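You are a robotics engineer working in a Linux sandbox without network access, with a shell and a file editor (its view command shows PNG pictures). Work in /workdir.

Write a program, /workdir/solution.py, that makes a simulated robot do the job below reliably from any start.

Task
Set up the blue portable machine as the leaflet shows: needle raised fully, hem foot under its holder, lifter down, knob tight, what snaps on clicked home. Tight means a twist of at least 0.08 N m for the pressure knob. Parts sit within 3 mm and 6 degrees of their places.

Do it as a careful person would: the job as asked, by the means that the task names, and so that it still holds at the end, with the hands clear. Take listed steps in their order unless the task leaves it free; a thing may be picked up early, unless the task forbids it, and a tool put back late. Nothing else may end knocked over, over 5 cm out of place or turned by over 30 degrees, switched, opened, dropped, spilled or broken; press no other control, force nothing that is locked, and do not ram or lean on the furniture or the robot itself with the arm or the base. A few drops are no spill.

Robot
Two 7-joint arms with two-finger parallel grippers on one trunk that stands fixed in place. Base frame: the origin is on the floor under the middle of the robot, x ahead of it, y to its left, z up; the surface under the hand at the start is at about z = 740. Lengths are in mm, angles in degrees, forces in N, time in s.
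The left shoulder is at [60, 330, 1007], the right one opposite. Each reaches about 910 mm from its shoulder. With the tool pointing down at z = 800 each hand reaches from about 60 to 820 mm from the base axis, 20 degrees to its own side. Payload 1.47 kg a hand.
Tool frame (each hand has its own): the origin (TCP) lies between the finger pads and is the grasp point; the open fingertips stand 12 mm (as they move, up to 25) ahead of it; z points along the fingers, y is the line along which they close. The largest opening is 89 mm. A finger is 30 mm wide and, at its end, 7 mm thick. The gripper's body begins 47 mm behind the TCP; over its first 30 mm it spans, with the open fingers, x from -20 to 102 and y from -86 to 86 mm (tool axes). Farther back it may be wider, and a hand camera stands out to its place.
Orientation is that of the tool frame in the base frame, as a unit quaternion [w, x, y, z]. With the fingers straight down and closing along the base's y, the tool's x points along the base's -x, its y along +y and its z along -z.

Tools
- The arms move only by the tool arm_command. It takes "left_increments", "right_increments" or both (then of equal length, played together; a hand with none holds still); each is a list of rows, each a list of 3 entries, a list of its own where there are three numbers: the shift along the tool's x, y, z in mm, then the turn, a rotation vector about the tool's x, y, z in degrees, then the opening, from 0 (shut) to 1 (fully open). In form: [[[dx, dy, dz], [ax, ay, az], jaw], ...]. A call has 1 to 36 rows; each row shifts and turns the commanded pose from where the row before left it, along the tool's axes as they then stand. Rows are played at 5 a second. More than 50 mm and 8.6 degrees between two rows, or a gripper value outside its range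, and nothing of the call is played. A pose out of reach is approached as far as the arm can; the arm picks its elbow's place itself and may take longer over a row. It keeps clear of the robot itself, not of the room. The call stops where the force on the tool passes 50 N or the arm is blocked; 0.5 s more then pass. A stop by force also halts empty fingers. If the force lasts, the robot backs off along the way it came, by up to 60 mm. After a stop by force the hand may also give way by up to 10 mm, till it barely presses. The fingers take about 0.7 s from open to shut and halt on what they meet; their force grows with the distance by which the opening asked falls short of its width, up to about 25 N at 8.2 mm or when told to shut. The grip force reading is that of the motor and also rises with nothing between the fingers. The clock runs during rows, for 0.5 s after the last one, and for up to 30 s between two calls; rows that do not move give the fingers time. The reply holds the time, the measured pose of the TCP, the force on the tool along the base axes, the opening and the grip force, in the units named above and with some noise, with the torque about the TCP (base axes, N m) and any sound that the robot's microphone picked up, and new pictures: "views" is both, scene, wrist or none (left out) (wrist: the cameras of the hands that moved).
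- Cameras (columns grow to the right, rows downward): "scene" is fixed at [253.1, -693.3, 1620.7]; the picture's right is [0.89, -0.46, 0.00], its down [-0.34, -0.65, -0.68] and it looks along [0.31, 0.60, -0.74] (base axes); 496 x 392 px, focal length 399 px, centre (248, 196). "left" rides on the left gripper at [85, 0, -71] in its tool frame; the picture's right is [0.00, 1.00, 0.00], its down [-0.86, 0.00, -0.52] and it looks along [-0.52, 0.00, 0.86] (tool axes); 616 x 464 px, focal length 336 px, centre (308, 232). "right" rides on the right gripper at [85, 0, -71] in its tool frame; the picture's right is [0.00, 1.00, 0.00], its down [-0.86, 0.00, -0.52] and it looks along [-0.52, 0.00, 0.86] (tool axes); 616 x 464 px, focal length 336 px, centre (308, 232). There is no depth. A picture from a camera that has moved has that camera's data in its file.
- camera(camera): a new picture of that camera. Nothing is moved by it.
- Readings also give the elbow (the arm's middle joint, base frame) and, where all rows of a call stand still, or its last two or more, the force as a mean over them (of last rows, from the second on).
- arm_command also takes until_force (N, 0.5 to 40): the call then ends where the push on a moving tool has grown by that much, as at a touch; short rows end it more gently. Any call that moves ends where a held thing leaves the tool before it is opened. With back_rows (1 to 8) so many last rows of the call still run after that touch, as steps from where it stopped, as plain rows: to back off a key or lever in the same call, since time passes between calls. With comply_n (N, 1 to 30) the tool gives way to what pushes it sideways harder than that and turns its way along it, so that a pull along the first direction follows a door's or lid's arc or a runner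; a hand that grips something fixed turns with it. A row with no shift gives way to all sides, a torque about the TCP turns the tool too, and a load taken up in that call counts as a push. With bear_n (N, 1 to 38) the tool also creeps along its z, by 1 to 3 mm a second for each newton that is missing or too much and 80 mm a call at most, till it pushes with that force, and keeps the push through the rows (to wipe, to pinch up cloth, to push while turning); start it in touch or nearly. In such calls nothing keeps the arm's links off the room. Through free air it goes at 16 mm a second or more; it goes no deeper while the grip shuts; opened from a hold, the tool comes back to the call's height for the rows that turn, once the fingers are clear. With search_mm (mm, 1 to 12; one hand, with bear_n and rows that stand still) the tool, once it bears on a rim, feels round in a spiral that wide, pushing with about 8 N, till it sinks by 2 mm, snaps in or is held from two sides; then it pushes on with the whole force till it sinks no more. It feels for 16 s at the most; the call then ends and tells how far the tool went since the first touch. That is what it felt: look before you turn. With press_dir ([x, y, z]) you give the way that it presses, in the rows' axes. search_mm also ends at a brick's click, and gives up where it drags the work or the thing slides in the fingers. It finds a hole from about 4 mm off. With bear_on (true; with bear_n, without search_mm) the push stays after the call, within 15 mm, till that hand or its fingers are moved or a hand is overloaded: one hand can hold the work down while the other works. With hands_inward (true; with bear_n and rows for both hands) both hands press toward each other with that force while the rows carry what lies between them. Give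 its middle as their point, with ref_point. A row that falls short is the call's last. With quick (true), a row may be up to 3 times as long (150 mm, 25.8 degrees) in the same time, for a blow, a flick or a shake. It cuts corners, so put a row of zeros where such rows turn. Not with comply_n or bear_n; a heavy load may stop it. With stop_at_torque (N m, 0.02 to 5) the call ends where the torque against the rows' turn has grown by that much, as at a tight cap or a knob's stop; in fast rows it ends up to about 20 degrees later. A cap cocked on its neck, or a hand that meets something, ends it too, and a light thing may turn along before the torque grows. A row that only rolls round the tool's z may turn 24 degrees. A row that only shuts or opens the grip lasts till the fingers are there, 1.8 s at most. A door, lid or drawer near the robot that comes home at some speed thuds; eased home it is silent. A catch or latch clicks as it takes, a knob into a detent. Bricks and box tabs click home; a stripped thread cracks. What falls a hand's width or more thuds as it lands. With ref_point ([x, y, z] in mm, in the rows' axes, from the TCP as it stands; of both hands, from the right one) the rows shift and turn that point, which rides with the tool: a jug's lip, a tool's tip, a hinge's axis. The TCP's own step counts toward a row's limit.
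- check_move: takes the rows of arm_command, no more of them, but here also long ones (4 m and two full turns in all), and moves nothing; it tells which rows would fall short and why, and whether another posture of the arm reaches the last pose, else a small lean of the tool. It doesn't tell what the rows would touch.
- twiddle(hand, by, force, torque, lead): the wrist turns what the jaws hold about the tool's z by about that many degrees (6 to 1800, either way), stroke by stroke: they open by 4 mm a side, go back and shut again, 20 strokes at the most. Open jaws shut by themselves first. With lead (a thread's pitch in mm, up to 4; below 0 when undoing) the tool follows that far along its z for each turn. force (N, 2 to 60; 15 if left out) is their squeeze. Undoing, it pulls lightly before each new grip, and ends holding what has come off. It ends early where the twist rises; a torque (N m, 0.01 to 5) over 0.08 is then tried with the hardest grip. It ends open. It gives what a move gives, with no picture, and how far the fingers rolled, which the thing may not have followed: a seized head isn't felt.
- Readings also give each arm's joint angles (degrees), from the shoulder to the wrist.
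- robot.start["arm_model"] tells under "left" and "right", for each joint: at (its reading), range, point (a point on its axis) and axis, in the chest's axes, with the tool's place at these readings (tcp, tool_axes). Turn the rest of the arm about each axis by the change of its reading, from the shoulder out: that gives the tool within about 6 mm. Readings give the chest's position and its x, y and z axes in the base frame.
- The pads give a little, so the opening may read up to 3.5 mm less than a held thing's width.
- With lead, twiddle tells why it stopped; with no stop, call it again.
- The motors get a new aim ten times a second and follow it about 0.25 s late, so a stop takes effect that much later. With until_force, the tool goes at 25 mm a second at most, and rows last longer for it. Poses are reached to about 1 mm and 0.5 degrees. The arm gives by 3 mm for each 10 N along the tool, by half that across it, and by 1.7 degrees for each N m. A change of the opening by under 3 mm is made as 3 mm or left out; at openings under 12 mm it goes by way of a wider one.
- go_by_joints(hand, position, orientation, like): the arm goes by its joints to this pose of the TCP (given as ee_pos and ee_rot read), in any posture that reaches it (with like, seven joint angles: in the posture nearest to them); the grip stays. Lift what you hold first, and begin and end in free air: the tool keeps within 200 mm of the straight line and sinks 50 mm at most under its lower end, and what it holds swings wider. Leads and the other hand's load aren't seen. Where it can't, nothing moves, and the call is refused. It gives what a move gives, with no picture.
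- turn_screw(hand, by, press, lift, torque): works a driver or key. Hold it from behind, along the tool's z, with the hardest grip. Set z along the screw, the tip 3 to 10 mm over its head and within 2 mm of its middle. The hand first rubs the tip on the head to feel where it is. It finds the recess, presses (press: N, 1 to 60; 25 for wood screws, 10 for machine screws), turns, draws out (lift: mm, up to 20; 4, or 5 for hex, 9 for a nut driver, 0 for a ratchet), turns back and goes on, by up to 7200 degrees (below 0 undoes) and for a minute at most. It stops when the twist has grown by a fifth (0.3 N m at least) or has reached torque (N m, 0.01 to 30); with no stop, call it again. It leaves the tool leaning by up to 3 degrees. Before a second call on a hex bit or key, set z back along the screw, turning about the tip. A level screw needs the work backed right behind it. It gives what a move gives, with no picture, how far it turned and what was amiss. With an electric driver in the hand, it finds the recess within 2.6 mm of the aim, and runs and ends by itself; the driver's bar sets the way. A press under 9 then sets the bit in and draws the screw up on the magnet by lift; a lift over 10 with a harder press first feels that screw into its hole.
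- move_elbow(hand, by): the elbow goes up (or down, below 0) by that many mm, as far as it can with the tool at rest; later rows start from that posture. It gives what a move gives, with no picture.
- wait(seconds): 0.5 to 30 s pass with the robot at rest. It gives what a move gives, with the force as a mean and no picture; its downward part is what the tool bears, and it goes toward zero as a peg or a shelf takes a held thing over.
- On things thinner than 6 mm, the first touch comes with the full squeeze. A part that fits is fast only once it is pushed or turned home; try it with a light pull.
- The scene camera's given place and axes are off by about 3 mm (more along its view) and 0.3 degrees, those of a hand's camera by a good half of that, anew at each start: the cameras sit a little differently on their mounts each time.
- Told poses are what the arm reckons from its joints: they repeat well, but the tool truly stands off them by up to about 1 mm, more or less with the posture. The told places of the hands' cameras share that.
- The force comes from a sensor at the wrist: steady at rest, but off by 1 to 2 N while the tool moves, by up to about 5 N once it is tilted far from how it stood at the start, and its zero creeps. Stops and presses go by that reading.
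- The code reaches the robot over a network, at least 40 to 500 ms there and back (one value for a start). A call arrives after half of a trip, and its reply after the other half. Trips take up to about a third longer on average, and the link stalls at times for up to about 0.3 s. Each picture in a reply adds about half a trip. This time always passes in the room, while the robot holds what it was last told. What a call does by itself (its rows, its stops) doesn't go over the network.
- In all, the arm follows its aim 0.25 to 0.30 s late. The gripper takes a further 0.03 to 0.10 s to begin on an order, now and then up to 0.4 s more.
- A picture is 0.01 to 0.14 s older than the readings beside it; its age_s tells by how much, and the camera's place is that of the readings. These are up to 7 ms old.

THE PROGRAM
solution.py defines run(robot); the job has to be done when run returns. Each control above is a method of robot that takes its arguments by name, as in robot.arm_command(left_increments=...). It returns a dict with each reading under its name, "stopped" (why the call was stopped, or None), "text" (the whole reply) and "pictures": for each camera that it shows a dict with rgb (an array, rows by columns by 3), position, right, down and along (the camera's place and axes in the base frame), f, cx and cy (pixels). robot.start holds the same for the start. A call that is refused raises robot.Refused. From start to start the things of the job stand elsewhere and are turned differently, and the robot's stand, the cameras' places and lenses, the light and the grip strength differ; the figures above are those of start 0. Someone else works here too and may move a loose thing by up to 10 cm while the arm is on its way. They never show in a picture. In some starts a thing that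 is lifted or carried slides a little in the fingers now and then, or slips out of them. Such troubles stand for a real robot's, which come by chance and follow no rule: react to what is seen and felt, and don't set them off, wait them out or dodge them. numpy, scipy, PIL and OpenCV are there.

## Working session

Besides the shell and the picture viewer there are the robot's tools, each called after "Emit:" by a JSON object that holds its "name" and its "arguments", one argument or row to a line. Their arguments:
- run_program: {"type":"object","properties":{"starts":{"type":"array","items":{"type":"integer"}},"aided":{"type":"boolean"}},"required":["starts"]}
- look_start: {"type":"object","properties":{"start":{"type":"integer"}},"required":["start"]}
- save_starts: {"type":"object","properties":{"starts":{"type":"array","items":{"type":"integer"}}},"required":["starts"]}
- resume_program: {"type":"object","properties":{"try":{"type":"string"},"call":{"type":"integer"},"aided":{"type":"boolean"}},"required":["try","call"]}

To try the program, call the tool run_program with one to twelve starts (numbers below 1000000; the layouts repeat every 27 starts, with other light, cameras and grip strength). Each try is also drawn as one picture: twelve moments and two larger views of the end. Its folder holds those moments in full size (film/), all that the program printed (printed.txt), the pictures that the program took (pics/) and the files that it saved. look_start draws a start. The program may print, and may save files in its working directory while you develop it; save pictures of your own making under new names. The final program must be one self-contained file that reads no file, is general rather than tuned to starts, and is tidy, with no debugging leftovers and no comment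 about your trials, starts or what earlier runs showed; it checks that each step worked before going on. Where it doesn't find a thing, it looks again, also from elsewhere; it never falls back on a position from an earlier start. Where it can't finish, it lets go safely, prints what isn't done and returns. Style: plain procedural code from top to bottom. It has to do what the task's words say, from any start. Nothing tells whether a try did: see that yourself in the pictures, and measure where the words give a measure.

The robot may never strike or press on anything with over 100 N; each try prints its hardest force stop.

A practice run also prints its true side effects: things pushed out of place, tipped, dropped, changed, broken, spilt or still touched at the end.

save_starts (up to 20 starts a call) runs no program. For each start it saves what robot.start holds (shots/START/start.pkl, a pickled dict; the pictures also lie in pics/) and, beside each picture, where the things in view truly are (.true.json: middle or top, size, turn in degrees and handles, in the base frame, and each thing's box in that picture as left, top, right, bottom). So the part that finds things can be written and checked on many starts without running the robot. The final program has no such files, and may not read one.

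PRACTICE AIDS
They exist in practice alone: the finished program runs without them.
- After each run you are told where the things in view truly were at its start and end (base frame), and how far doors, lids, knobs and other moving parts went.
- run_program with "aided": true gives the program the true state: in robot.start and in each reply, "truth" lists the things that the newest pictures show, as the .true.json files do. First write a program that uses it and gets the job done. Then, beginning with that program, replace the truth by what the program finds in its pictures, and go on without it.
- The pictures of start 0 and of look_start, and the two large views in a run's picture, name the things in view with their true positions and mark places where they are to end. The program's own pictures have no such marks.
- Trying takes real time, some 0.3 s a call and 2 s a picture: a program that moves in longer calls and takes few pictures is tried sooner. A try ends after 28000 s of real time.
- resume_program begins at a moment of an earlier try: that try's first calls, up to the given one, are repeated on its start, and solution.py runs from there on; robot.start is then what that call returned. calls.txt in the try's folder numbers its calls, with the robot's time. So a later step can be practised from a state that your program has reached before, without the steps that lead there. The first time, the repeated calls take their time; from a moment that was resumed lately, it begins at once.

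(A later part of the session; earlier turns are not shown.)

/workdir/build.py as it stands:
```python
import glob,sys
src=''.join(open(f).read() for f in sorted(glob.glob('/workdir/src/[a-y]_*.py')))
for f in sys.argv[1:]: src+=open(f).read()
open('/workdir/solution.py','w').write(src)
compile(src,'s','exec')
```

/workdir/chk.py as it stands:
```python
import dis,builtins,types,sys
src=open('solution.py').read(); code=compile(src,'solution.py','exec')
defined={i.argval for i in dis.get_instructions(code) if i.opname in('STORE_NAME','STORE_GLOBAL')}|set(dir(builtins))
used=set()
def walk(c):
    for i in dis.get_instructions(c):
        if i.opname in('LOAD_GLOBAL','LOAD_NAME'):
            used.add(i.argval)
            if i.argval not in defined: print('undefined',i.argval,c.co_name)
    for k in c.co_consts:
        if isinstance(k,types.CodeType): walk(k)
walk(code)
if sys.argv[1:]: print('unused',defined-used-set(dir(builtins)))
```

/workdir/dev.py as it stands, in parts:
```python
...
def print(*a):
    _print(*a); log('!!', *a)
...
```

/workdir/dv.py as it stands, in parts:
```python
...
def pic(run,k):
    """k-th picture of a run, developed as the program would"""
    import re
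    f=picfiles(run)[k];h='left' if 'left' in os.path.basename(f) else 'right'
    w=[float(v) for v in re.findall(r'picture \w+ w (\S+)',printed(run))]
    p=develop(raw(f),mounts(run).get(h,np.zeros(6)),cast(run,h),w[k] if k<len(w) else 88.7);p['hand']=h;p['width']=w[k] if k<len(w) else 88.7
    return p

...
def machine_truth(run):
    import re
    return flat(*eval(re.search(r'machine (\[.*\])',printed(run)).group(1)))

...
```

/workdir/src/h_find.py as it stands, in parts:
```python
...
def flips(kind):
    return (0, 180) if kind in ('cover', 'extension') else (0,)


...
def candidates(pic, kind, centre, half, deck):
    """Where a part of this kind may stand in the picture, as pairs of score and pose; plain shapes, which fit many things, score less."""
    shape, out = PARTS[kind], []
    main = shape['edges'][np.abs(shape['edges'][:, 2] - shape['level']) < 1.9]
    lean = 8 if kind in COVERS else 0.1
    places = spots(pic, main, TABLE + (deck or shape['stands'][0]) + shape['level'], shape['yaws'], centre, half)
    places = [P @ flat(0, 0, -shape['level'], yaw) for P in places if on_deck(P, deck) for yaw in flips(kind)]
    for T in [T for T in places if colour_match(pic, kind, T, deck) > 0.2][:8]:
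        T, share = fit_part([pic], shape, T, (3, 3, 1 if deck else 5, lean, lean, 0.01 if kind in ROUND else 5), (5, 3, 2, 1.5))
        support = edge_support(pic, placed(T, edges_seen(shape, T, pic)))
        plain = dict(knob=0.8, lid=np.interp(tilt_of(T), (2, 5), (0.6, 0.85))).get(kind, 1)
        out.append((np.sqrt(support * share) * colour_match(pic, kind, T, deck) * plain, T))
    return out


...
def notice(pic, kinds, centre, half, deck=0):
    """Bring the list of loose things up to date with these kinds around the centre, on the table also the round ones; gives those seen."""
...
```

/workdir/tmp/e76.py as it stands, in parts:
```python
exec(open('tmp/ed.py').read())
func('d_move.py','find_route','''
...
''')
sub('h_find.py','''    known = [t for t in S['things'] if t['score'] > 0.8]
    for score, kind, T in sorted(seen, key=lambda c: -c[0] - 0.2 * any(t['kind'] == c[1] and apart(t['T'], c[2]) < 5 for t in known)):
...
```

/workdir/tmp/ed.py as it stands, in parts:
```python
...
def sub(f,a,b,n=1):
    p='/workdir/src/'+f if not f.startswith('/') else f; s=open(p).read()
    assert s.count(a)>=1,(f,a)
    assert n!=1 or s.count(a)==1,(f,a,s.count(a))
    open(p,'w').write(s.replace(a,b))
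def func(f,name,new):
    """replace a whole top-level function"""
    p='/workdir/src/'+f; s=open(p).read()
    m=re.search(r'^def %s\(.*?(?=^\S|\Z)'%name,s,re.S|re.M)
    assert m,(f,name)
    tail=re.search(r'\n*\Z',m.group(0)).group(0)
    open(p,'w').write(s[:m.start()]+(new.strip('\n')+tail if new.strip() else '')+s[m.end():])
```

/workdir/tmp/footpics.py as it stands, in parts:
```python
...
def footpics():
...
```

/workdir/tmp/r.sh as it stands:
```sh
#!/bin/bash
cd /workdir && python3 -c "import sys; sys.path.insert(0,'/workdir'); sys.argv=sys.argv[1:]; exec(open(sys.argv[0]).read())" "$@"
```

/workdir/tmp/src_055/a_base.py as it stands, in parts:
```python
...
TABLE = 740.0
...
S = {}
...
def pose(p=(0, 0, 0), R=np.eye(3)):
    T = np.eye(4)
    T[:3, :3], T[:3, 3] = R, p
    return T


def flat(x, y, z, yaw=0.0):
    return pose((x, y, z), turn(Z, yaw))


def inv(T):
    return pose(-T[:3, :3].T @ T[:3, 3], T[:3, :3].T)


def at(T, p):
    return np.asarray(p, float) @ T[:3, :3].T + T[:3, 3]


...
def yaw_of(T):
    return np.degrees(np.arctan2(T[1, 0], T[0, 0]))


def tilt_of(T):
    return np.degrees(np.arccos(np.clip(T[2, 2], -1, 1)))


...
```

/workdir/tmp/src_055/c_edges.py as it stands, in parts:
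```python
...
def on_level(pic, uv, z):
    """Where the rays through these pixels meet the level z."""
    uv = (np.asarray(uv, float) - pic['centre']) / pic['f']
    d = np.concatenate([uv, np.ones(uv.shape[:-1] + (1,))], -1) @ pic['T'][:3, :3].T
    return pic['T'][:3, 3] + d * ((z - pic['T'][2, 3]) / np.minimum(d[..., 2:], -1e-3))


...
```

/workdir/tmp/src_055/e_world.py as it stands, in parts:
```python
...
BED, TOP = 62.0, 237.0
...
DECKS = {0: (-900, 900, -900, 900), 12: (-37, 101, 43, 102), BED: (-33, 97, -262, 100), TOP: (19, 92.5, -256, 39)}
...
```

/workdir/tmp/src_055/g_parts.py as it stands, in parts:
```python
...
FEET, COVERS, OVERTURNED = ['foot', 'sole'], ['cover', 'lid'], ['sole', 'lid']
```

View /workdir/tmp/o.png

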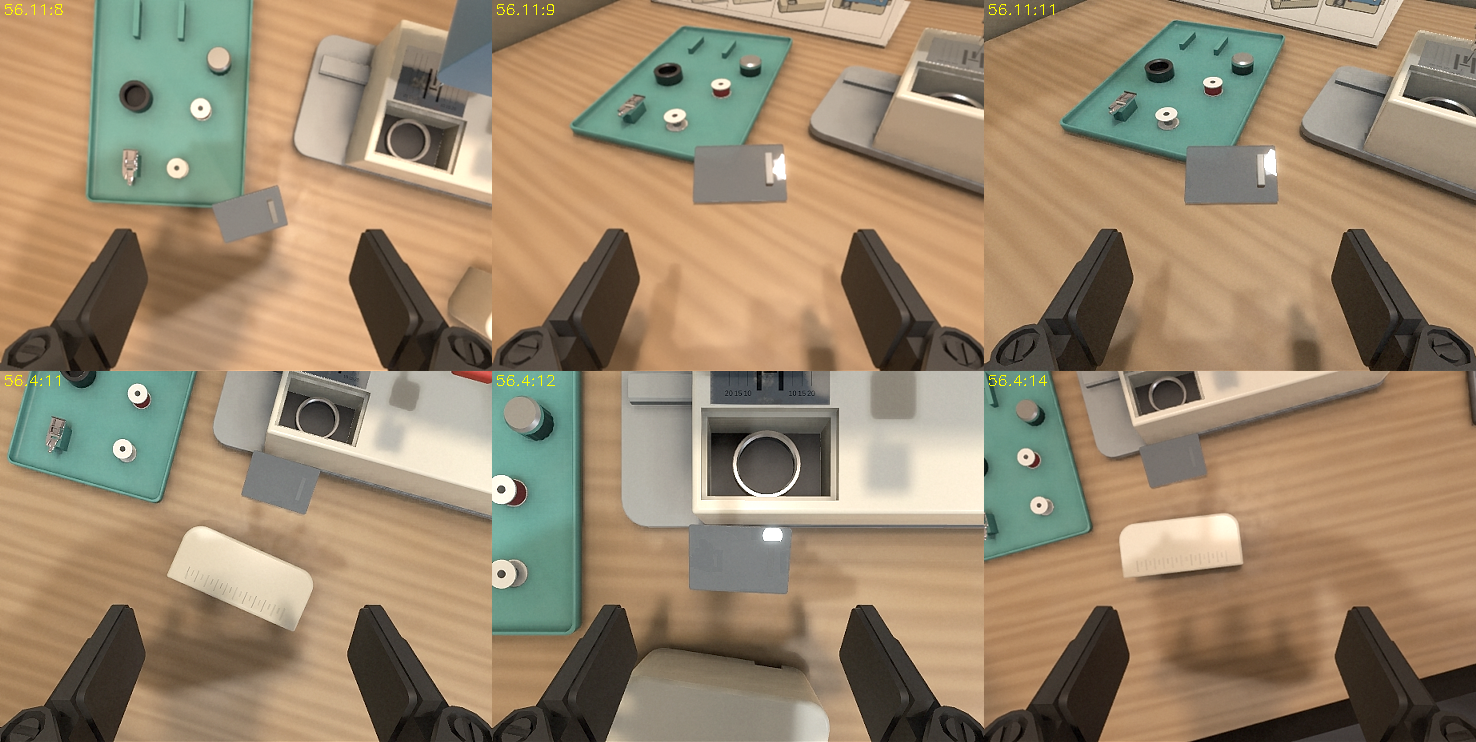

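```bash
cd /workdir && cat > tmp/e77.py <<'EOF'
exec(open('tmp/ed.py').read())
func('h_find.py','on_deck','''
def on_deck(kind, T, deck):
    """Whether T lies within the deck's bounds, but not on the feed slots or in the cover's recess, which look much like parts."""
    x, y, _ = at(inv(S['machine']), T[:3, 3])
    lookalike = deck == BED and (np.hypot(x - 46, y) < 13 or (kind in COVERS and np.hypot(x, y) < 9))
    return DECKS[deck][0] < x < DECKS[deck][1] and DECKS[deck][2] < y < DECKS[deck][3] and not lookalike
''')
sub('h_find.py','''    places = [P @ flat(0, 0, -shape['level'], yaw) for P in places if on_deck(P, deck) for yaw in flips(kind)]
''','''    places = [P @ flat(0, 0, -shape['level'], yaw) for P in places if on_deck(kind, P, deck) for yaw in flips(kind)]
    places = [t['T'] for t in S['things'] if t['kind'] == kind and t['deck'] == deck and t['score'] > 0.7 and tilt_of(t['T']) > 5] + places
''')
EOF
python3 tmp/e77.py; cat > tmp/t77.py <<'EOF'
exec(open('tmp/footpics.py').read())
def setup(r):
    M=machine_truth(r)
    S.update(machine=M,room=pose(M[:3,3]),things=[],trays=[],fitted=[],placed=[],lost=Z,sore=[],missed=[],setbacks=0)
for r,ks in (('56.11',range(8,14)),('56.4',range(11,17)),('55.2',range(9,14))):
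    setup(r)
    for k in ks:
        p=pic(r,k); c=on_level(p,p['centre'],TABLE)
        print(r,k,['%s(%d,%d,%d|%d t%d %.2f)'%(t['kind'],*t['T'][:3,3],yaw_of(t['T']),tilt_of(t['T']),t['score']) for t in notice(p,COVERS,c,200) if t['kind'] in COVERS])
EOF
tmp/r.sh tmp/t77.py
```

```text
56.11 8 ['cover(482,159,747|30 t18 0.78)']
56.11 9 ['cover(482,160,747|32 t22 0.81)']
56.11 10 ['cover(482,159,747|31 t18 0.86)']
56.11 11 ['cover(482,159,748|31 t22 0.86)']
56.11 12 ['cover(483,159,746|30 t18 0.86)']
56.11 13 ['cover(482,159,748|31 t22 0.86)']
56.4 11 ['cover(536,52,748|-1 t8 0.46)']
56.4 12 ['lid(536,52,749|-2 t9 0.45)']
56.4 13 ['lid(536,52,749|-2 t10 0.45)']
56.4 14 ['lid(534,52,745|-2 t5 0.45)']
56.4 15 []
56.4 16 []
55.2 9 ['lid(440,104,745|161 t8 0.72)']
55.2 10 ['lid(440,104,745|161 t8 0.72)']
55.2 11 ['lid(440,104,744|160 t7 0.72)']
55.2 12 ['lid(440,104,745|160 t8 0.72)']
55.2 13 ['lid(440,104,744|160 t7 0.72)']
```

```bash
cd /workdir && python3 build.py dev.py && python3 chk.py 1 | tail -5
```

```text
unused {'resume', 'only', 'start_id'}
```

Emit:
{"name": "run_program", "arguments": {
  "starts": [75,76,77,79,80,81,82,83,85,86,87,88]
}}

```text
start 75: the program ran to its end; ended at 364 s after 237 calls; force stops 0; side effects: none; picture: runs/057_start75/film.png
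truly, at the start (base frame, mm): bobbin case middle [549.0, 283.0, 750.0], turned -88.0 degrees; wound bobbin middle [541.0, 213.0, 750.0], turned -88.0 degrees; bed extension middle [468.0, -54.0, 765.0], turned 156.0 degrees; rolled hem foot middle [474.0, 282.0, 758.0], turned -88.0 degrees; spool felt middle [523.0, -367.0, 754.0], turned -107.0 degrees; cotton reel middle [643.0, -404.0, 765.0], turned -107.0 degrees; spool felt middle [505.0, -430.0, 754.0], turned -107.0 degrees; cotton reel middle [624.0, -466.0, 765.0], turned -107.0 degrees; hook cover middle [666.0, 339.0, 757.0], turned -32.0 degrees; unwound bobbin middle [481.0, 211.0, 750.0], turned -88.0 degrees; pressure knob middle [594.0, 197.0, 752.0], turned -88.0 degrees; spool post middle [700.0, -421.0, 784.0], turned -107.0 degrees; spool cap middle [583.0, -385.0, 751.0], turned -107.0 degrees; spool post middle [686.0, -469.0, 784.0], turned -107.0 degrees; spool cap middle [564.0, -448.0, 751.0], turned -107.0 degrees; foot lifter middle [611.0, -77.0, 890.0], turned to 0.1 degrees (shut 0.0, open 50.0)
truly, at the end (base frame, mm): bed extension middle [468.0, -54.0, 765.0], turned 157.0 degrees; rolled hem foot middle [474.0, 282.0, 758.0], turned -88.0 degrees; spool felt middle [523.0, -367.0, 754.0], turned -107.0 degrees; cotton reel middle [643.0, -404.0, 765.0], turned -107.0 degrees; spool felt middle [505.0, -430.0, 754.0], turned -107.0 degrees; cotton reel middle [624.0, -466.0, 765.0], turned -107.0 degrees; hook cover middle [590.0, -15.0, 806.0], turned -91.0 degrees; unwound bobbin middle [481.0, 211.0, 750.0], turned -88.0 degrees; pressure knob middle [594.0, 197.0, 752.0], turned -88.0 degrees; spool post middle [700.0, -421.0, 784.0], turned -107.0 degrees; spool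 cap middle [583.0, -385.0, 751.0], turned -107.0 degrees; spool post middle [686.0, -469.0, 784.0], turned -107.0 degrees; spool cap middle [564.0, -448.0, 751.0], turned -107.0 degrees; balance wheel middle [648.0, -289.0, 926.0], turned to -0.0 degrees (shut 0.0, open 200.0); foot lifter middle [611.0, -77.0, 890.0], turned to 0.3 degrees (shut 0.0, open 50.0); portable machine middle [626.0, -96.0, 866.0], turned -90.0 degrees
truly, parts that move: foot lifter turns from 0 (shut) to 50 (open) degrees: 0.1 at the start, 0.1 to 0.3 on the way, 0.3 at the end; balance wheel turns from 0 (shut) to 200 (open) degrees: -0 at the start, -0 to -0 on the way, -0 at the end; needle rod slides from -1 (shut) to 21 (open) mm: -0 at the start, -0 to -0 on the way, -0 at the end; foot holder slides from 0 (shut) to 9 (open) mm: 0 at the start, 0 to 0.1 on the way, 0.1 at the end
Trying again: the hook cover does not go in
Trying again: the part has left the fingers
Trying again: stopped in row 5 (right hand): the held thing left the tool; the commanded pose is now the measured one
Trying again: the hook cover is not where it was seen
Trying again: the hook cover is not where it was seen
Trying again: the hook cover is not where it was seen
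Trying again: the hook cover is not where it was seen
Trying again: the hook cover lies otherwise than it seemed
Giving up: the hook cover is not where it was seen. Not done: hook cover, bed extension, empty bobbin, pressure knob, left spool post, right spool post, left felt, right felt, red reel, yellow reel, left spool cap, right spool cap, needle, hem foot, lifter.

start 76: the program ran to its end; ended at 1304 s after 843 calls; force stops 0; side effects: none; picture: runs/057_start76/film.png
truly, at the start (base frame, mm): bobbin case middle [538.0, 468.0, 750.0], turned -108.0 degrees; wound bobbin middle [507.0, 404.0, 750.0], turned -108.0 degrees; bed extension middle [458.0, 156.0, 765.0], turned 3.0 degrees; rolled hem foot middle [466.0, 492.0, 758.0], turned -108.0 degrees; spool felt middle [482.0, -157.0, 754.0], turned -93.0 degrees; cotton reel middle [607.0, -163.0, 765.0], turned -93.0 degrees; spool felt middle [479.0, -222.0, 754.0], turned -93.0 degrees; cotton reel middle [604.0, -228.0, 765.0], turned -93.0 degrees; hook cover middle [463.0, 289.0, 746.0], turned -56.0 degrees; unwound bobbin middle [450.0, 423.0, 750.0], turned -108.0 degrees; pressure knob middle [551.0, 372.0, 752.0], turned -108.0 degrees; spool post middle [667.0, -167.0, 784.0], turned -93.0 degrees; spool cap middle [544.0, -160.0, 751.0], turned -93.0 degrees; spool post middle [665.0, -216.0, 784.0], turned -93.0 degrees; spool cap middle [541.0, -225.0, 751.0], turned -93.0 degrees; balance wheel middle [648.0, -90.0, 926.0], turned to -0.0 degrees (shut 0.0, open 200.0)
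truly, at the end (base frame, mm): bed extension middle [626.0, 256.0, 777.0], turned -90.0 degrees; rolled hem foot middle [639.0, 187.0, 805.0], turned -90.0 degrees; cotton reel middle [649.0, 67.0, 1018.0], turned -105.0 degrees; cotton reel middle [648.0, 12.0, 1018.0], turned -48.0 degrees; hook cover middle [592.0, 185.0, 804.0], turned -90.0 degrees; unwound bobbin middle [643.0, -35.0, 986.0], turned 160.0 degrees; pressure knob middle [649.0, 189.0, 988.0], turned -131.0 degrees; spool cap middle [649.0, 67.0, 1047.0], turned -47.0 degrees; spool cap middle [649.0, 13.0, 1047.0], turned -54.0 degrees; balance wheel middle [648.0, -89.0, 926.0], turned to 99.6 degrees (shut 0.0, open 200.0); foot lifter middle [627.0, 123.0, 855.0], turned to 50.0 degrees (shut 0.0, open 50.0); foot holder middle [650.0, 185.0, 832.0], slid to 9.0 (shut 0.0, open 9.0); hook parts tray middle [537.0, 432.0, 748.0], turned -108.0 degrees; spool parts tray middle [570.0, -206.0, 748.0], turned -93.0 degrees; portable machine middle [626.0, 104.0, 866.0], turned -90.0 degrees
truly, parts that move: balance wheel turns from 0 (shut) to 200 (open) degrees: -0 at the start, -0 to 99.7 on the way, 99.6 at the end; foot lifter turns from 0 (shut) to 50 (open) degrees: 0.1 at the start, 0.1 to 50 on the way, 50 at the end; needle rod slides from -1 (shut) to 21 (open) mm: -0 at the start, -0 to -0 on the way, -0 at the end; foot holder slides from 0 (shut) to 9 (open) mm: 0 at the start, 0 to 9 on the way, 9 at the end
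Trying again: the bobbin case does not stay where it was seen
Trying again: the bobbin case is not where it was seen

start 77: the program ran to its end; ended at 1267 s after 796 calls; force stops 0; side effects: none; picture: runs/057_start77/film.png
truly, at the start (base frame, mm): bobbin case middle [621.0, 440.0, 750.0], turned -88.0 degrees; wound bobbin middle [613.0, 370.0, 750.0], turned -88.0 degrees; bed extension middle [420.0, 80.0, 765.0], turned -6.0 degrees; rolled hem foot middle [545.0, 439.0, 758.0], turned -88.0 degrees; spool felt middle [385.0, -185.0, 754.0], turned -89.0 degrees; cotton reel middle [510.0, -184.0, 765.0], turned -89.0 degrees; spool felt middle [386.0, -250.0, 754.0], turned -89.0 degrees; cotton reel middle [511.0, -249.0, 765.0], turned -89.0 degrees; hook cover middle [305.0, 153.0, 746.0], turned -13.0 degrees; unwound bobbin middle [553.0, 368.0, 750.0], turned -88.0 degrees; pressure knob middle [666.0, 355.0, 752.0], turned -88.0 degrees; spool post middle [570.0, -183.0, 784.0], turned -89.0 degrees; spool cap middle [447.0, -185.0, 751.0], turned -89.0 degrees; spool post middle [571.0, -233.0, 784.0], turned -89.0 degrees; spool cap middle [448.0, -250.0, 751.0], turned -89.0 degrees; balance wheel middle [648.0, -90.0, 926.0], turned to -0.0 degrees (shut 0.0, open 200.0)
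truly, at the end (base frame, mm): bed extension middle [627.0, 256.0, 777.0], turned -90.0 degrees; rolled hem foot middle [640.0, 186.0, 805.0], turned -90.0 degrees; hook cover middle [593.0, 185.0, 804.0], turned -90.0 degrees; balance wheel middle [648.0, -90.0, 926.0], turned to 100.7 degrees (shut 0.0, open 200.0); foot lifter middle [627.0, 123.0, 855.0], turned to 49.9 degrees (shut 0.0, open 50.0); foot holder middle [650.0, 185.0, 832.0], slid to 9.0 (shut 0.0, open 9.0); spool parts tray middle [476.0, -229.0, 748.0], turned -89.0 degrees; portable machine middle [626.0, 104.0, 866.0], turned -90.0 degrees; hook parts tray middle [632.0, 406.0, 748.0], turned -88.0 degrees
truly, parts that move: balance wheel turns from 0 (shut) to 200 (open) degrees: -0 at the start, -0 to 100.7 on the way, 100.7 at the end; foot lifter turns from 0 (shut) to 50 (open) degrees: 0.1 at the start, 0.1 to 49.9 on the way, 49.9 at the end; foot holder slides from 0 (shut) to 9 (open) mm: 0 at the start, 0 to 9 on the way, 9 at the end; needle rod slides from -1 (shut) to 21 (open) mm: -0 at the start, -0 to -0 on the way, -0 at the end

start 79: the program ran to its end; ended at 1405 s after 772 calls; force stops 0; side effects: none; picture: runs/057_start79/film.png
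truly, at the start (base frame, mm): bobbin case middle [664.0, 293.0, 750.0], turned -88.0 degrees; wound bobbin middle [657.0, 223.0, 750.0], turned -88.0 degrees; bed extension middle [456.0, -28.0, 765.0], turned 32.0 degrees; rolled hem foot middle [589.0, 291.0, 758.0], turned -88.0 degrees; spool felt middle [528.0, -323.0, 754.0], turned -110.0 degrees; cotton reel middle [646.0, -366.0, 765.0], turned -110.0 degrees; spool felt middle [506.0, -384.0, 754.0], turned -110.0 degrees; cotton reel middle [623.0, -427.0, 765.0], turned -110.0 degrees; hook cover middle [438.0, 178.0, 746.0], turned 91.0 degrees; unwound bobbin middle [597.0, 220.0, 750.0], turned -88.0 degrees; pressure knob middle [710.0, 208.0, 752.0], turned -88.0 degrees; spool post middle [702.0, -387.0, 784.0], turned -110.0 degrees; spool cap middle [587.0, -345.0, 751.0], turned -110.0 degrees; spool post middle [685.0, -434.0, 784.0], turned -110.0 degrees; spool cap middle [564.0, -406.0, 751.0], turned -110.0 degrees; foot lifter middle [661.0, -26.0, 890.0], turned to 0.1 degrees (shut 0.0, open 50.0)
truly, at the end (base frame, mm): bed extension middle [677.0, 106.0, 777.0], turned -90.0 degrees; rolled hem foot middle [690.0, 36.0, 805.0], turned -89.0 degrees; spool felt middle [699.0, -136.0, 995.0], turned -29.0 degrees; cotton reel middle [700.0, -82.0, 1018.0], turned -84.0 degrees; spool felt middle [700.0, -83.0, 994.0], turned -52.0 degrees; cotton reel middle [699.0, -137.0, 1018.0], turned -64.0 degrees; hook cover middle [643.0, 35.0, 804.0], turned -90.0 degrees; unwound bobbin middle [693.0, -185.0, 986.0], turned -106.0 degrees; pressure knob middle [699.0, 39.0, 988.0], turned -88.0 degrees; spool post middle [699.0, -137.0, 1017.0], turned -85.0 degrees; spool cap middle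 [699.0, -83.0, 1047.0], turned -86.0 degrees; spool post middle [699.0, -83.0, 1016.0], turned -81.0 degrees; spool cap middle [699.0, -137.0, 1047.0], turned -145.0 degrees; balance wheel middle [698.0, -239.0, 926.0], turned to 100.4 degrees (shut 0.0, open 200.0); spool parts tray middle [597.0, -396.0, 748.0], turned -110.0 degrees; portable machine middle [676.0, -46.0, 866.0], turned -90.0 degrees
truly, parts that move: foot lifter turns from 0 (shut) to 50 (open) degrees: 0.1 at the start, 0.1 to 49.9 on the way, 49.9 at the end; balance wheel turns from 0 (shut) to 200 (open) degrees: -0 at the start, -0 to 100.4 on the way, 100.4 at the end; foot holder slides from 0 (shut) to 9 (open) mm: 0 at the start, 0 to 0.1 on the way, 0.1 at the end; needle rod slides from -1 (shut) to 21 (open) mm: -0 at the start, -0 to -0 on the way, -0 at the end

start 80: the program ran to its end; ended at 1569 s after 867 calls; force stops 0; side effects: none; picture: runs/057_start80/film.png
truly, at the start (base frame, mm): bobbin case middle [600.0, 410.0, 750.0], turned -89.0 degrees; wound bobbin middle [591.0, 340.0, 750.0], turned -89.0 degrees; bed extension middle [454.0, 103.0, 765.0], turned -63.0 degrees; rolled hem foot middle [524.0, 410.0, 758.0], turned -89.0 degrees; spool felt middle [394.0, -190.0, 754.0], turned -90.0 degrees; cotton reel middle [519.0, -190.0, 765.0], turned -90.0 degrees; spool felt middle [394.0, -255.0, 754.0], turned -90.0 degrees; cotton reel middle [519.0, -255.0, 765.0], turned -90.0 degrees; hook cover middle [358.0, 294.0, 746.0], turned 73.0 degrees; unwound bobbin middle [531.0, 339.0, 750.0], turned -89.0 degrees; pressure knob middle [644.0, 324.0, 752.0], turned -89.0 degrees; spool post middle [579.0, -190.0, 784.0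], turned -90.0 degrees; spool cap middle [456.0, -190.0, 751.0], turned -90.0 degrees; spool post middle [579.0, -240.0, 784.0], turned -90.0 degrees; spool cap middle [456.0, -255.0, 751.0], turned -90.0 degrees; balance wheel middle [648.0, -140.0, 926.0], turned to -0.0 degrees (shut 0.0, open 200.0)
truly, at the end (base frame, mm): bed extension middle [624.0, 206.0, 777.0], turned -90.0 degrees; rolled hem foot middle [637.0, 137.0, 805.0], turned -91.0 degrees; cotton reel middle [648.0, 17.0, 1019.0], turned -77.0 degrees; cotton reel middle [648.0, -37.0, 1018.0], turned -116.0 degrees; hook cover middle [591.0, 135.0, 804.0], turned -89.0 degrees; unwound bobbin middle [642.0, -85.0, 986.0], turned -154.0 degrees; pressure knob middle [647.0, 139.0, 988.0], turned -116.0 degrees; spool cap middle [648.0, 17.0, 1048.0], turned -84.0 degrees; spool cap middle [648.0, -37.0, 1047.0], turned -119.0 degrees; balance wheel middle [648.0, -139.0, 926.0], turned to 99.9 degrees (shut 0.0, open 200.0); spool parts tray middle [484.0, -234.0, 748.0], turned -90.0 degrees; foot lifter middle [626.0, 73.0, 855.0], turned to 49.9 degrees (shut 0.0, open 50.0); hook parts tray middle [614.0, 375.0, 748.0], turned -89.0 degrees
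truly, parts that move: balance wheel turns from 0 (shut) to 200 (open) degrees: -0 at the start, -0 to 99.9 on the way, 99.9 at the end; foot lifter turns from 0 (shut) to 50 (open) degrees: 0.1 at the start, 0.1 to 49.9 on the way, 49.9 at the end; needle rod slides from -1 (shut) to 21 (open) mm: -0 at the start, -0 to -0 on the way, -0 at the end; foot holder slides from 0 (shut) to 9 (open) mm: 0.1 at the start, 0.1 to 0.1 on the way, 0.1 at the end
Trying again: stopped in row 3 (left hand): the held thing left the tool; the commanded pose is now the measured one
Trying again: the fingers met something on their way to the hem foot

start 81: the program ran to its end; ended at 1289 s after 829 calls; force stops 0; side effects: none; picture: runs/057_start81/film.png
truly, at the start (base frame, mm): bobbin case middle [637.0, 329.0, 750.0], turned -69.0 degrees; wound bobbin middle [652.0, 260.0, 750.0], turned -69.0 degrees; bed extension middle [412.0, -81.0, 765.0], turned 164.0 degrees; rolled hem foot middle [566.0, 304.0, 758.0], turned -69.0 degrees; spool felt middle [559.0, -401.0, 754.0], turned -68.0 degrees; cotton reel middle [674.0, -353.0, 765.0], turned -68.0 degrees; spool felt middle [584.0, -461.0, 754.0], turned -68.0 degrees; cotton reel middle [699.0, -413.0, 765.0], turned -68.0 degrees; hook cover middle [853.0, 69.0, 746.0], turned -155.0 degrees; unwound bobbin middle [596.0, 239.0, 750.0], turned -69.0 degrees; pressure knob middle [707.0, 262.0, 752.0], turned -69.0 degrees; spool post middle [730.0, -330.0, 784.0], turned -68.0 degrees; spool cap middle [616.0, -377.0, 751.0], turned -68.0 degrees; spool post middle [749.0, -376.0, 784.0], turned -68.0 degrees; spool cap middle [641.0, -437.0, 751.0], turned -68.0 degrees; foot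 lifter middle [661.0, -27.0, 890.0], turned to 0.1 degrees (shut 0.0, open 50.0)
truly, at the end (base frame, mm): bed extension middle [675.0, 106.0, 777.0], turned -90.0 degrees; rolled hem foot middle [688.0, 36.0, 805.0], turned -90.0 degrees; spool felt middle [699.0, -137.0, 995.0], turned -53.0 degrees; cotton reel middle [699.0, -83.0, 1018.0], turned -76.0 degrees; spool felt middle [699.0, -83.0, 995.0], turned -49.0 degrees; cotton reel middle [700.0, -136.0, 1018.0], turned -24.0 degrees; hook cover middle [642.0, 35.0, 804.0], turned -90.0 degrees; unwound bobbin middle [693.0, -185.0, 986.0], turned -79.0 degrees; pressure knob middle [698.0, 39.0, 988.0], turned -58.0 degrees; spool post middle [699.0, -83.0, 1017.0], turned -61.0 degrees; spool cap middle [699.0, -137.0, 1047.0], turned -67.0 degrees; spool post middle [699.0, -137.0, 1017.0], turned -89.0 degrees; balance wheel middle [698.0, -240.0, 926.0], turned to 99.5 degrees (shut 0.0, open 200.0); portable machine middle [675.0, -46.0, 866.0], turned -90.0 degrees; hook parts tray middle [659.0, 300.0, 748.0], turned -69.0 degrees
truly, parts that move: foot lifter turns from 0 (shut) to 50 (open) degrees: 0.1 at the start, 0.1 to 49.9 on the way, 49.9 at the end; balance wheel turns from 0 (shut) to 200 (open) degrees: -0 at the start, -0 to 99.6 on the way, 99.5 at the end; foot holder slides from 0 (shut) to 9 (open) mm: 0 at the start, 0 to 0.1 on the way, 0.1 at the end; needle rod slides from -1 (shut) to 21 (open) mm: -0 at the start, -0 to -0 on the way, -0 at the end

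start 82: the program ran to its end; ended at 1293 s after 825 calls; force stops 0; side effects: none; picture: runs/057_start82/film.png
truly, at the start (base frame, mm): bobbin case middle [570.0, 381.0, 750.0], turned -111.0 degrees; wound bobbin middle [535.0, 320.0, 750.0], turned -111.0 degrees; bed extension middle [405.0, 31.0, 765.0], turned -92.0 degrees; rolled hem foot middle [500.0, 410.0, 758.0], turned -111.0 degrees; spool felt middle [578.0, -271.0, 754.0], turned -107.0 degrees; cotton reel middle [698.0, -307.0, 765.0], turned -107.0 degrees; spool felt middle [559.0, -333.0, 754.0], turned -107.0 degrees; cotton reel middle [679.0, -369.0, 765.0], turned -107.0 degrees; hook cover middle [623.0, 439.0, 753.0], turned -96.0 degrees; unwound bobbin middle [479.0, 341.0, 750.0], turned -111.0 degrees; pressure knob middle [578.0, 285.0, 752.0], turned -111.0 degrees; spool post middle [755.0, -324.0, 784.0], turned -107.0 degrees; spool cap middle [637.0, -289.0, 751.0], turned -107.0 degrees; spool post middle [741.0, -372.0, 784.0], turned -107.0 degrees; spool cap middle [619.0, -351.0, 751.0], turned -107.0 degrees; balance wheel middle [648.0, -190.0, 926.0], turned to -0.0 degrees (shut 0.0, open 200.0)
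truly, at the end (base frame, mm): bed extension middle [626.0, 156.0, 777.0], turned -90.0 degrees; rolled hem foot middle [639.0, 86.0, 805.0], turned -90.0 degrees; cotton reel middle [650.0, -32.0, 1018.0], turned -97.0 degrees; cotton reel middle [650.0, -86.0, 1018.0], turned -85.0 degrees; hook cover middle [592.0, 85.0, 804.0], turned -90.0 degrees; unwound bobbin middle [643.0, -135.0, 986.0], turned 165.0 degrees; pressure knob middle [648.0, 89.0, 988.0], turned -148.0 degrees; spool cap middle [649.0, -33.0, 1047.0], turned -81.0 degrees; spool cap middle [649.0, -87.0, 1047.0], turned -84.0 degrees; balance wheel middle [648.0, -189.0, 926.0], turned to 99.0 degrees (shut 0.0, open 200.0); hook parts tray middle [567.0, 345.0, 748.0], turned -111.0 degrees; foot holder middle [649.0, 86.0, 832.0], slid to 9.0 (shut 0.0, open 9.0); foot lifter middle [627.0, 23.0, 855.0], turned to 49.9 degrees (shut 0.0, open 50.0); spool parts tray middle [651.0, -340.0, 748.0], turned -107.0 degrees; portable machine middle [625.0, 4.0, 866.0], turned -90.0 degrees
truly, parts that move: balance wheel turns from 0 (shut) to 200 (open) degrees: -0 at the start, -0 to 99 on the way, 99 at the end; foot lifter turns from 0 (shut) to 50 (open) degrees: 0.1 at the start, 0.1 to 49.9 on the way, 49.9 at the end; needle rod slides from -1 (shut) to 21 (open) mm: -0 at the start, -0 to -0 on the way, -0 at the end; foot holder slides from 0 (shut) to 9 (open) mm: 0 at the start, 0 to 9 on the way, 9 at the end
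Trying again: the hook cover is not where it was seen
Trying again: stopped in row 8 (left hand): the held thing left the tool; the commanded pose is now the measured one

start 83: the program ran to its end; ended at 1536 s after 802 calls; force stops 0; side effects: none; picture: runs/057_start83/film.png
truly, at the start (base frame, mm): bobbin case middle [539.0, 267.0, 750.0], turned -56.0 degrees; wound bobbin middle [569.0, 203.0, 750.0], turned -56.0 degrees; bed extension middle [396.0, -152.0, 765.0], turned 109.0 degrees; rolled hem foot middle [475.0, 226.0, 758.0], turned -56.0 degrees; spool felt middle [530.0, -336.0, 754.0], turned -94.0 degrees; cotton reel middle [654.0, -345.0, 765.0], turned -94.0 degrees; spool felt middle [525.0, -401.0, 754.0], turned -94.0 degrees; cotton reel middle [650.0, -410.0, 765.0], turned -94.0 degrees; hook cover middle [421.0, 286.0, 752.0], turned 68.0 degrees; unwound bobbin middle [519.0, 170.0, 750.0], turned -56.0 degrees; pressure knob middle [622.0, 218.0, 752.0], turned -56.0 degrees; spool post middle [714.0, -350.0, 784.0], turned -94.0 degrees; spool cap middle [591.0, -341.0, 751.0], turned -94.0 degrees; spool post middle [711.0, -400.0, 784.0], turned -94.0 degrees; spool cap middle [587.0, -406.0, 751.0], turned -94.0 degrees; foot lifter middle [611.0, -77.0, 890.0], turned to 0.1 degrees (shut 0.0, open 50.0)
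truly, at the end (base frame, mm): bed extension middle [627.0, 56.0, 777.0], turned -90.0 degrees; rolled hem foot middle [640.0, -14.0, 805.0], turned -90.0 degrees; spool felt middle [649.0, -132.0, 995.0], turned -170.0 degrees; cotton reel middle [649.0, -132.0, 1018.0], turned -119.0 degrees; spool felt middle [649.0, -186.0, 995.0], turned -26.0 degrees; cotton reel middle [650.0, -187.0, 1018.0], turned -62.0 degrees; hook cover middle [593.0, -15.0, 804.0], turned -90.0 degrees; unwound bobbin middle [643.0, -235.0, 986.0], turned -97.0 degrees; pressure knob middle [649.0, -11.0, 988.0], turned -72.0 degrees; spool post middle [649.0, -187.0, 1017.0], turned -99.0 degrees; spool cap middle [649.0, -187.0, 1047.0], turned -95.0 degrees; spool post middle [649.0, -133.0, 1017.0], turned -110.0 degrees; spool cap middle [649.0, -133.0, 1047.0], turned -53.0 degrees; balance wheel middle [648.0, -289.0, 926.0], turned to 99.1 degrees (shut 0.0, open 200.0); portable machine middle [626.0, -96.0, 866.0], turned -90.0 degrees; foot lifter middle [627.0, -77.0, 855.0], turned to 49.9 degrees (shut 0.0, open 50.0)
truly, parts that move: foot lifter turns from 0 (shut) to 50 (open) degrees: 0.1 at the start, 0.1 to 49.9 on the way, 49.9 at the end; balance wheel turns from 0 (shut) to 200 (open) degrees: -0 at the start, -0 to 99.2 on the way, 99.1 at the end; foot holder slides from 0 (shut) to 9 (open) mm: 0 at the start, 0 to 0.1 on the way, 0.1 at the end; needle rod slides from -1 (shut) to 21 (open) mm: -0 at the start, -0 to -0 on the way, -0 at the end

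start 85: the program ran to its end; ended at 1282 s after 832 calls; force stops 0; side effects: none; picture: runs/057_start85/film.png
truly, at the start (base frame, mm): bobbin case middle [595.0, 290.0, 750.0], turned -90.0 degrees; wound bobbin middle [585.0, 220.0, 750.0], turned -90.0 degrees; bed extension middle [432.0, 64.0, 765.0], turned 171.0 degrees; rolled hem foot middle [519.0, 291.0, 758.0], turned -90.0 degrees; spool felt middle [510.0, -363.0, 754.0], turned -99.0 degrees; cotton reel middle [634.0, -383.0, 765.0], turned -99.0 degrees; spool felt middle [500.0, -427.0, 754.0], turned -99.0 degrees; cotton reel middle [624.0, -447.0, 765.0], turned -99.0 degrees; hook cover middle [317.0, 171.0, 746.0], turned 162.0 degrees; unwound bobbin middle [525.0, 220.0, 750.0], turned -90.0 degrees; pressure knob middle [637.0, 203.0, 752.0], turned -90.0 degrees; spool post middle [693.0, -392.0, 784.0], turned -99.0 degrees; spool cap middle [572.0, -373.0, 751.0], turned -99.0 degrees; spool post middle [685.0, -442.0, 784.0], turned -99.0 degrees; spool cap middle [561.0, -437.0, 751.0], turned -99.0 degrees; balance wheel middle [648.0, -239.0, 926.0], turned to -0.0 degrees (shut 0.0, open 200.0)
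truly, at the end (base frame, mm): bed extension middle [626.0, 106.0, 777.0], turned -90.0 degrees; rolled hem foot middle [639.0, 36.0, 805.0], turned -90.0 degrees; spool felt middle [648.0, -82.0, 995.0], turned -89.0 degrees; cotton reel middle [649.0, -82.0, 1018.0], turned -95.0 degrees; spool felt middle [648.0, -136.0, 995.0], turned -9.0 degrees; cotton reel middle [649.0, -136.0, 1018.0], turned -52.0 degrees; hook cover middle [593.0, 35.0, 804.0], turned -90.0 degrees; unwound bobbin middle [642.0, -185.0, 986.0], turned -85.0 degrees; pressure knob middle [649.0, 39.0, 988.0], turned -71.0 degrees; spool post middle [648.0, -137.0, 1017.0], turned -79.0 degrees; spool cap middle [648.0, -83.0, 1047.0], turned -44.0 degrees; spool post middle [648.0, -83.0, 1017.0], turned -66.0 degrees; spool cap middle [648.0, -137.0, 1047.0], turned -19.0 degrees; balance wheel middle [647.0, -239.0, 926.0], turned to 99.3 degrees (shut 0.0, open 200.0); portable machine middle [625.0, -46.0, 866.0], turned -90.0 degrees; hook parts tray middle [605.0, 255.0, 748.0], turned -90.0 degrees
truly, parts that move: balance wheel turns from 0 (shut) to 200 (open) degrees: -0 at the start, -0 to 99.3 on the way, 99.3 at the end; foot lifter turns from 0 (shut) to 50 (open) degrees: 0.1 at the start, 0.1 to 49.9 on the way, 49.9 at the end; needle rod slides from -1 (shut) to 21 (open) mm: -0 at the start, -0 to -0 on the way, -0 at the end; foot holder slides from 0 (shut) to 9 (open) mm: 0 at the start, 0 to 9 on the way, 9 at the end

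start 86: the program ran to its end; ended at 1282 s after 818 calls; force stops 0; side effects: none; picture: runs/057_start86/film.png
truly, at the start (base frame, mm): bobbin case middle [595.0, 240.0, 750.0], turned -90.0 degrees; wound bobbin middle [585.0, 170.0, 750.0], turned -90.0 degrees; bed extension middle [807.0, -261.0, 765.0], turned 73.0 degrees; rolled hem foot middle [519.0, 241.0, 758.0], turned -90.0 degrees; spool felt middle [457.0, -457.0, 754.0], turned -65.0 degrees; cotton reel middle [570.0, -405.0, 765.0], turned -65.0 degrees; spool felt middle [484.0, -516.0, 754.0], turned -65.0 degrees; cotton reel middle [597.0, -464.0, 765.0], turned -65.0 degrees; hook cover middle [479.0, 357.0, 746.0], turned 36.0 degrees; unwound bobbin middle [525.0, 170.0, 750.0], turned -90.0 degrees; pressure knob middle [637.0, 153.0, 752.0], turned -90.0 degrees; spool post middle [625.0, -380.0, 784.0], turned -65.0 degrees; spool cap middle [513.0, -431.0, 751.0], turned -65.0 degrees; spool post middle [646.0, -425.0, 784.0], turned -65.0 degrees; spool cap middle [540.0, -490.0, 751.0], turned -65.0 degrees; balance wheel middle [648.0, -289.0, 926.0], turned to -0.0 degrees (shut 0.0, open 200.0)
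truly, at the end (base frame, mm): bed extension middle [626.0, 56.0, 777.0], turned -90.0 degrees; rolled hem foot middle [640.0, -14.0, 805.0], turned -90.0 degrees; spool felt middle [649.0, -133.0, 995.0], turned -105.0 degrees; cotton reel middle [649.0, -133.0, 1018.0], turned -40.0 degrees; spool felt middle [648.0, -187.0, 995.0], turned -59.0 degrees; cotton reel middle [649.0, -187.0, 1018.0], turned -43.0 degrees; hook cover middle [593.0, -15.0, 804.0], turned -90.0 degrees; unwound bobbin middle [643.0, -235.0, 986.0], turned -133.0 degrees; pressure knob middle [649.0, -11.0, 988.0], turned -73.0 degrees; spool post middle [649.0, -187.0, 1017.0], turned -71.0 degrees; spool cap middle [649.0, -187.0, 1047.0], turned -10.0 degrees; spool post middle [649.0, -133.0, 1017.0], turned -93.0 degrees; spool cap middle [649.0, -133.0, 1047.0], turned 17.0 degrees; balance wheel middle [647.0, -289.0, 926.0], turned to 98.4 degrees (shut 0.0, open 200.0); portable machine middle [626.0, -96.0, 866.0], turned -90.0 degrees; foot lifter middle [627.0, -77.0, 855.0], turned to 49.9 degrees (shut 0.0, open 50.0)
truly, parts that move: balance wheel turns from 0 (shut) to 200 (open) degrees: -0 at the start, -0 to 98.4 on the way, 98.4 at the end; foot lifter turns from 0 (shut) to 50 (open) degrees: 0.1 at the start, 0.1 to 49.9 on the way, 49.9 at the end; needle rod slides from -1 (shut) to 21 (open) mm: -0 at the start, -0 to -0 on the way, -0 at the end; foot holder slides from 0 (shut) to 9 (open) mm: 0 at the start, 0 to 0.1 on the way, 0.1 at the end

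start 87: the program ran to its end; ended at 1255 s after 814 calls; force stops 0; side effects: none; picture: runs/057_start87/film.png
truly, at the start (base frame, mm): bobbin case middle [564.0, 325.0, 750.0], turned -82.0 degrees; wound bobbin middle [564.0, 254.0, 750.0], turned -82.0 degrees; bed extension middle [426.0, -125.0, 765.0], turned 164.0 degrees; rolled hem foot middle [489.0, 316.0, 758.0], turned -82.0 degrees; spool felt middle [442.0, -397.0, 754.0], turned -70.0 degrees; cotton reel middle [559.0, -354.0, 765.0], turned -70.0 degrees; spool felt middle [465.0, -458.0, 754.0], turned -70.0 degrees; cotton reel middle [582.0, -414.0, 765.0], turned -70.0 degrees; hook cover middle [421.0, 35.0, 746.0], turned 2.0 degrees; unwound bobbin middle [505.0, 246.0, 750.0], turned -82.0 degrees; pressure knob middle [618.0, 245.0, 752.0], turned -82.0 degrees; spool post middle [616.0, -333.0, 784.0], turned -70.0 degrees; spool cap middle [500.0, -375.0, 751.0], turned -70.0 degrees; spool cap middle [523.0, -436.0, 751.0], turned -70.0 degrees; foot lifter middle [611.0, -27.0, 890.0], turned to 0.1 degrees (shut 0.0, open 50.0); balance wheel middle [648.0, -240.0, 926.0], turned to -0.0 degrees (shut 0.0, open 200.0)
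truly, at the end (base frame, mm): bed extension middle [627.0, 106.0, 777.0], turned -90.0 degrees; rolled hem foot middle [640.0, 36.0, 805.0], turned -90.0 degrees; spool felt middle [649.0, -84.0, 995.0], turned -123.0 degrees; cotton reel middle [649.0, -84.0, 1018.0], turned -55.0 degrees; spool felt middle [649.0, -138.0, 995.0], turned -80.0 degrees; cotton reel middle [650.0, -137.0, 1018.0], turned -30.0 degrees; hook cover middle [593.0, 35.0, 804.0], turned -90.0 degrees; unwound bobbin middle [643.0, -185.0, 986.0], turned -93.0 degrees; pressure knob middle [649.0, 39.0, 988.0], turned -130.0 degrees; spool post middle [649.0, -83.0, 1017.0], turned -71.0 degrees; spool cap middle [649.0, -137.0, 1047.0], turned -1.0 degrees; spool post middle [649.0, -137.0, 1017.0], turned -87.0 degrees; spool cap middle [649.0, -83.0, 1047.0], turned -92.0 degrees; balance wheel middle [648.0, -240.0, 926.0], turned to 98.9 degrees (shut 0.0, open 200.0); spool parts tray middle [542.0, -408.0, 748.0], turned -70.0 degrees; hook parts tray middle [579.0, 292.0, 748.0], turned -82.0 degrees
truly, parts that move: foot lifter turns from 0 (shut) to 50 (open) degrees: 0.1 at the start, 0.1 to 49.9 on the way, 49.9 at the end; balance wheel turns from 0 (shut) to 200 (open) degrees: -0 at the start, -0 to 98.9 on the way, 98.9 at the end; needle rod slides from -1 (shut) to 21 (open) mm: -0 at the start, -0 to -0 on the way, -0 at the end; foot holder slides from 0 (shut) to 9 (open) mm: 0 at the start, 0 to 9 on the way, 9 at the end
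Trying again: the yellow reel does not stay where it was seen
Trying again: the yellow reel is not where it was seen

start 88: the program ran to its end; ended at 1225 s after 843 calls; force stops 0; side effects: none; picture: runs/057_start88/film.png
truly, at the start (base frame, mm): bobbin case middle [533.0, 311.0, 750.0], turned -109.0 degrees; wound bobbin middle [501.0, 248.0, 750.0], turned -109.0 degrees; bed extension middle [390.0, -143.0, 765.0], turned -151.0 degrees; rolled hem foot middle [462.0, 336.0, 758.0], turned -109.0 degrees; spool felt middle [555.0, -400.0, 754.0], turned -70.0 degrees; cotton reel middle [673.0, -358.0, 765.0], turned -70.0 degrees; spool felt middle [577.0, -462.0, 754.0], turned -70.0 degrees; cotton reel middle [694.0, -419.0, 765.0], turned -70.0 degrees; hook cover middle [437.0, 117.0, 746.0], turned -99.0 degrees; unwound bobbin middle [444.0, 267.0, 750.0], turned -109.0 degrees; pressure knob middle [545.0, 215.0, 752.0], turned -109.0 degrees; spool post middle [729.0, -338.0, 784.0], turned -70.0 degrees; spool cap middle [613.0, -379.0, 751.0], turned -70.0 degrees; spool post middle [746.0, -385.0, 784.0], turned -70.0 degrees; spool cap middle [635.0, -441.0, 751.0], turned -70.0 degrees; foot lifter middle [611.0, -27.0, 890.0], turned to 0.1 degrees (shut 0.0, open 50.0)
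truly, at the end (base frame, mm): bed extension middle [626.0, 106.0, 777.0], turned -90.0 degrees; rolled hem foot middle [639.0, 36.0, 805.0], turned -90.0 degrees; spool felt middle [650.0, -137.0, 995.0], turned -74.0 degrees; cotton reel middle [650.0, -82.0, 1018.0], turned -86.0 degrees; spool felt middle [648.0, -83.0, 995.0], turned -89.0 degrees; cotton reel middle [650.0, -137.0, 1018.0], turned -35.0 degrees; hook cover middle [593.0, 35.0, 804.0], turned -90.0 degrees; unwound bobbin middle [643.0, -185.0, 986.0], turned 173.0 degrees; pressure knob middle [649.0, 39.0, 988.0], turned -123.0 degrees; spool post middle [649.0, -137.0, 1017.0], turned -76.0 degrees; spool cap middle [649.0, -137.0, 1047.0], turned -32.0 degrees; spool post middle [649.0, -83.0, 1017.0], turned -64.0 degrees; spool cap middle [649.0, -83.0, 1047.0], turned -37.0 degrees; balance wheel middle [648.0, -239.0, 926.0], turned to 99.2 degrees (shut 0.0, open 200.0); hook parts tray middle [531.0, 275.0, 748.0], turned -109.0 degrees; portable machine middle [626.0, -46.0, 866.0], turned -90.0 degrees
truly, parts that move: foot lifter turns from 0 (shut) to 50 (open) degrees: 0.1 at the start, 0.1 to 49.9 on the way, 49.9 at the end; balance wheel turns from 0 (shut) to 200 (open) degrees: -0 at the start, -0 to 99.2 on the way, 99.2 at the end; needle rod slides from -1 (shut) to 21 (open) mm: -0 at the start, -0 to -0 on the way, -0 at the end; foot holder slides from 0 (shut) to 9 (open) mm: 0 at the start, 0 to 0.1 on the way, 0.1 at the end
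```

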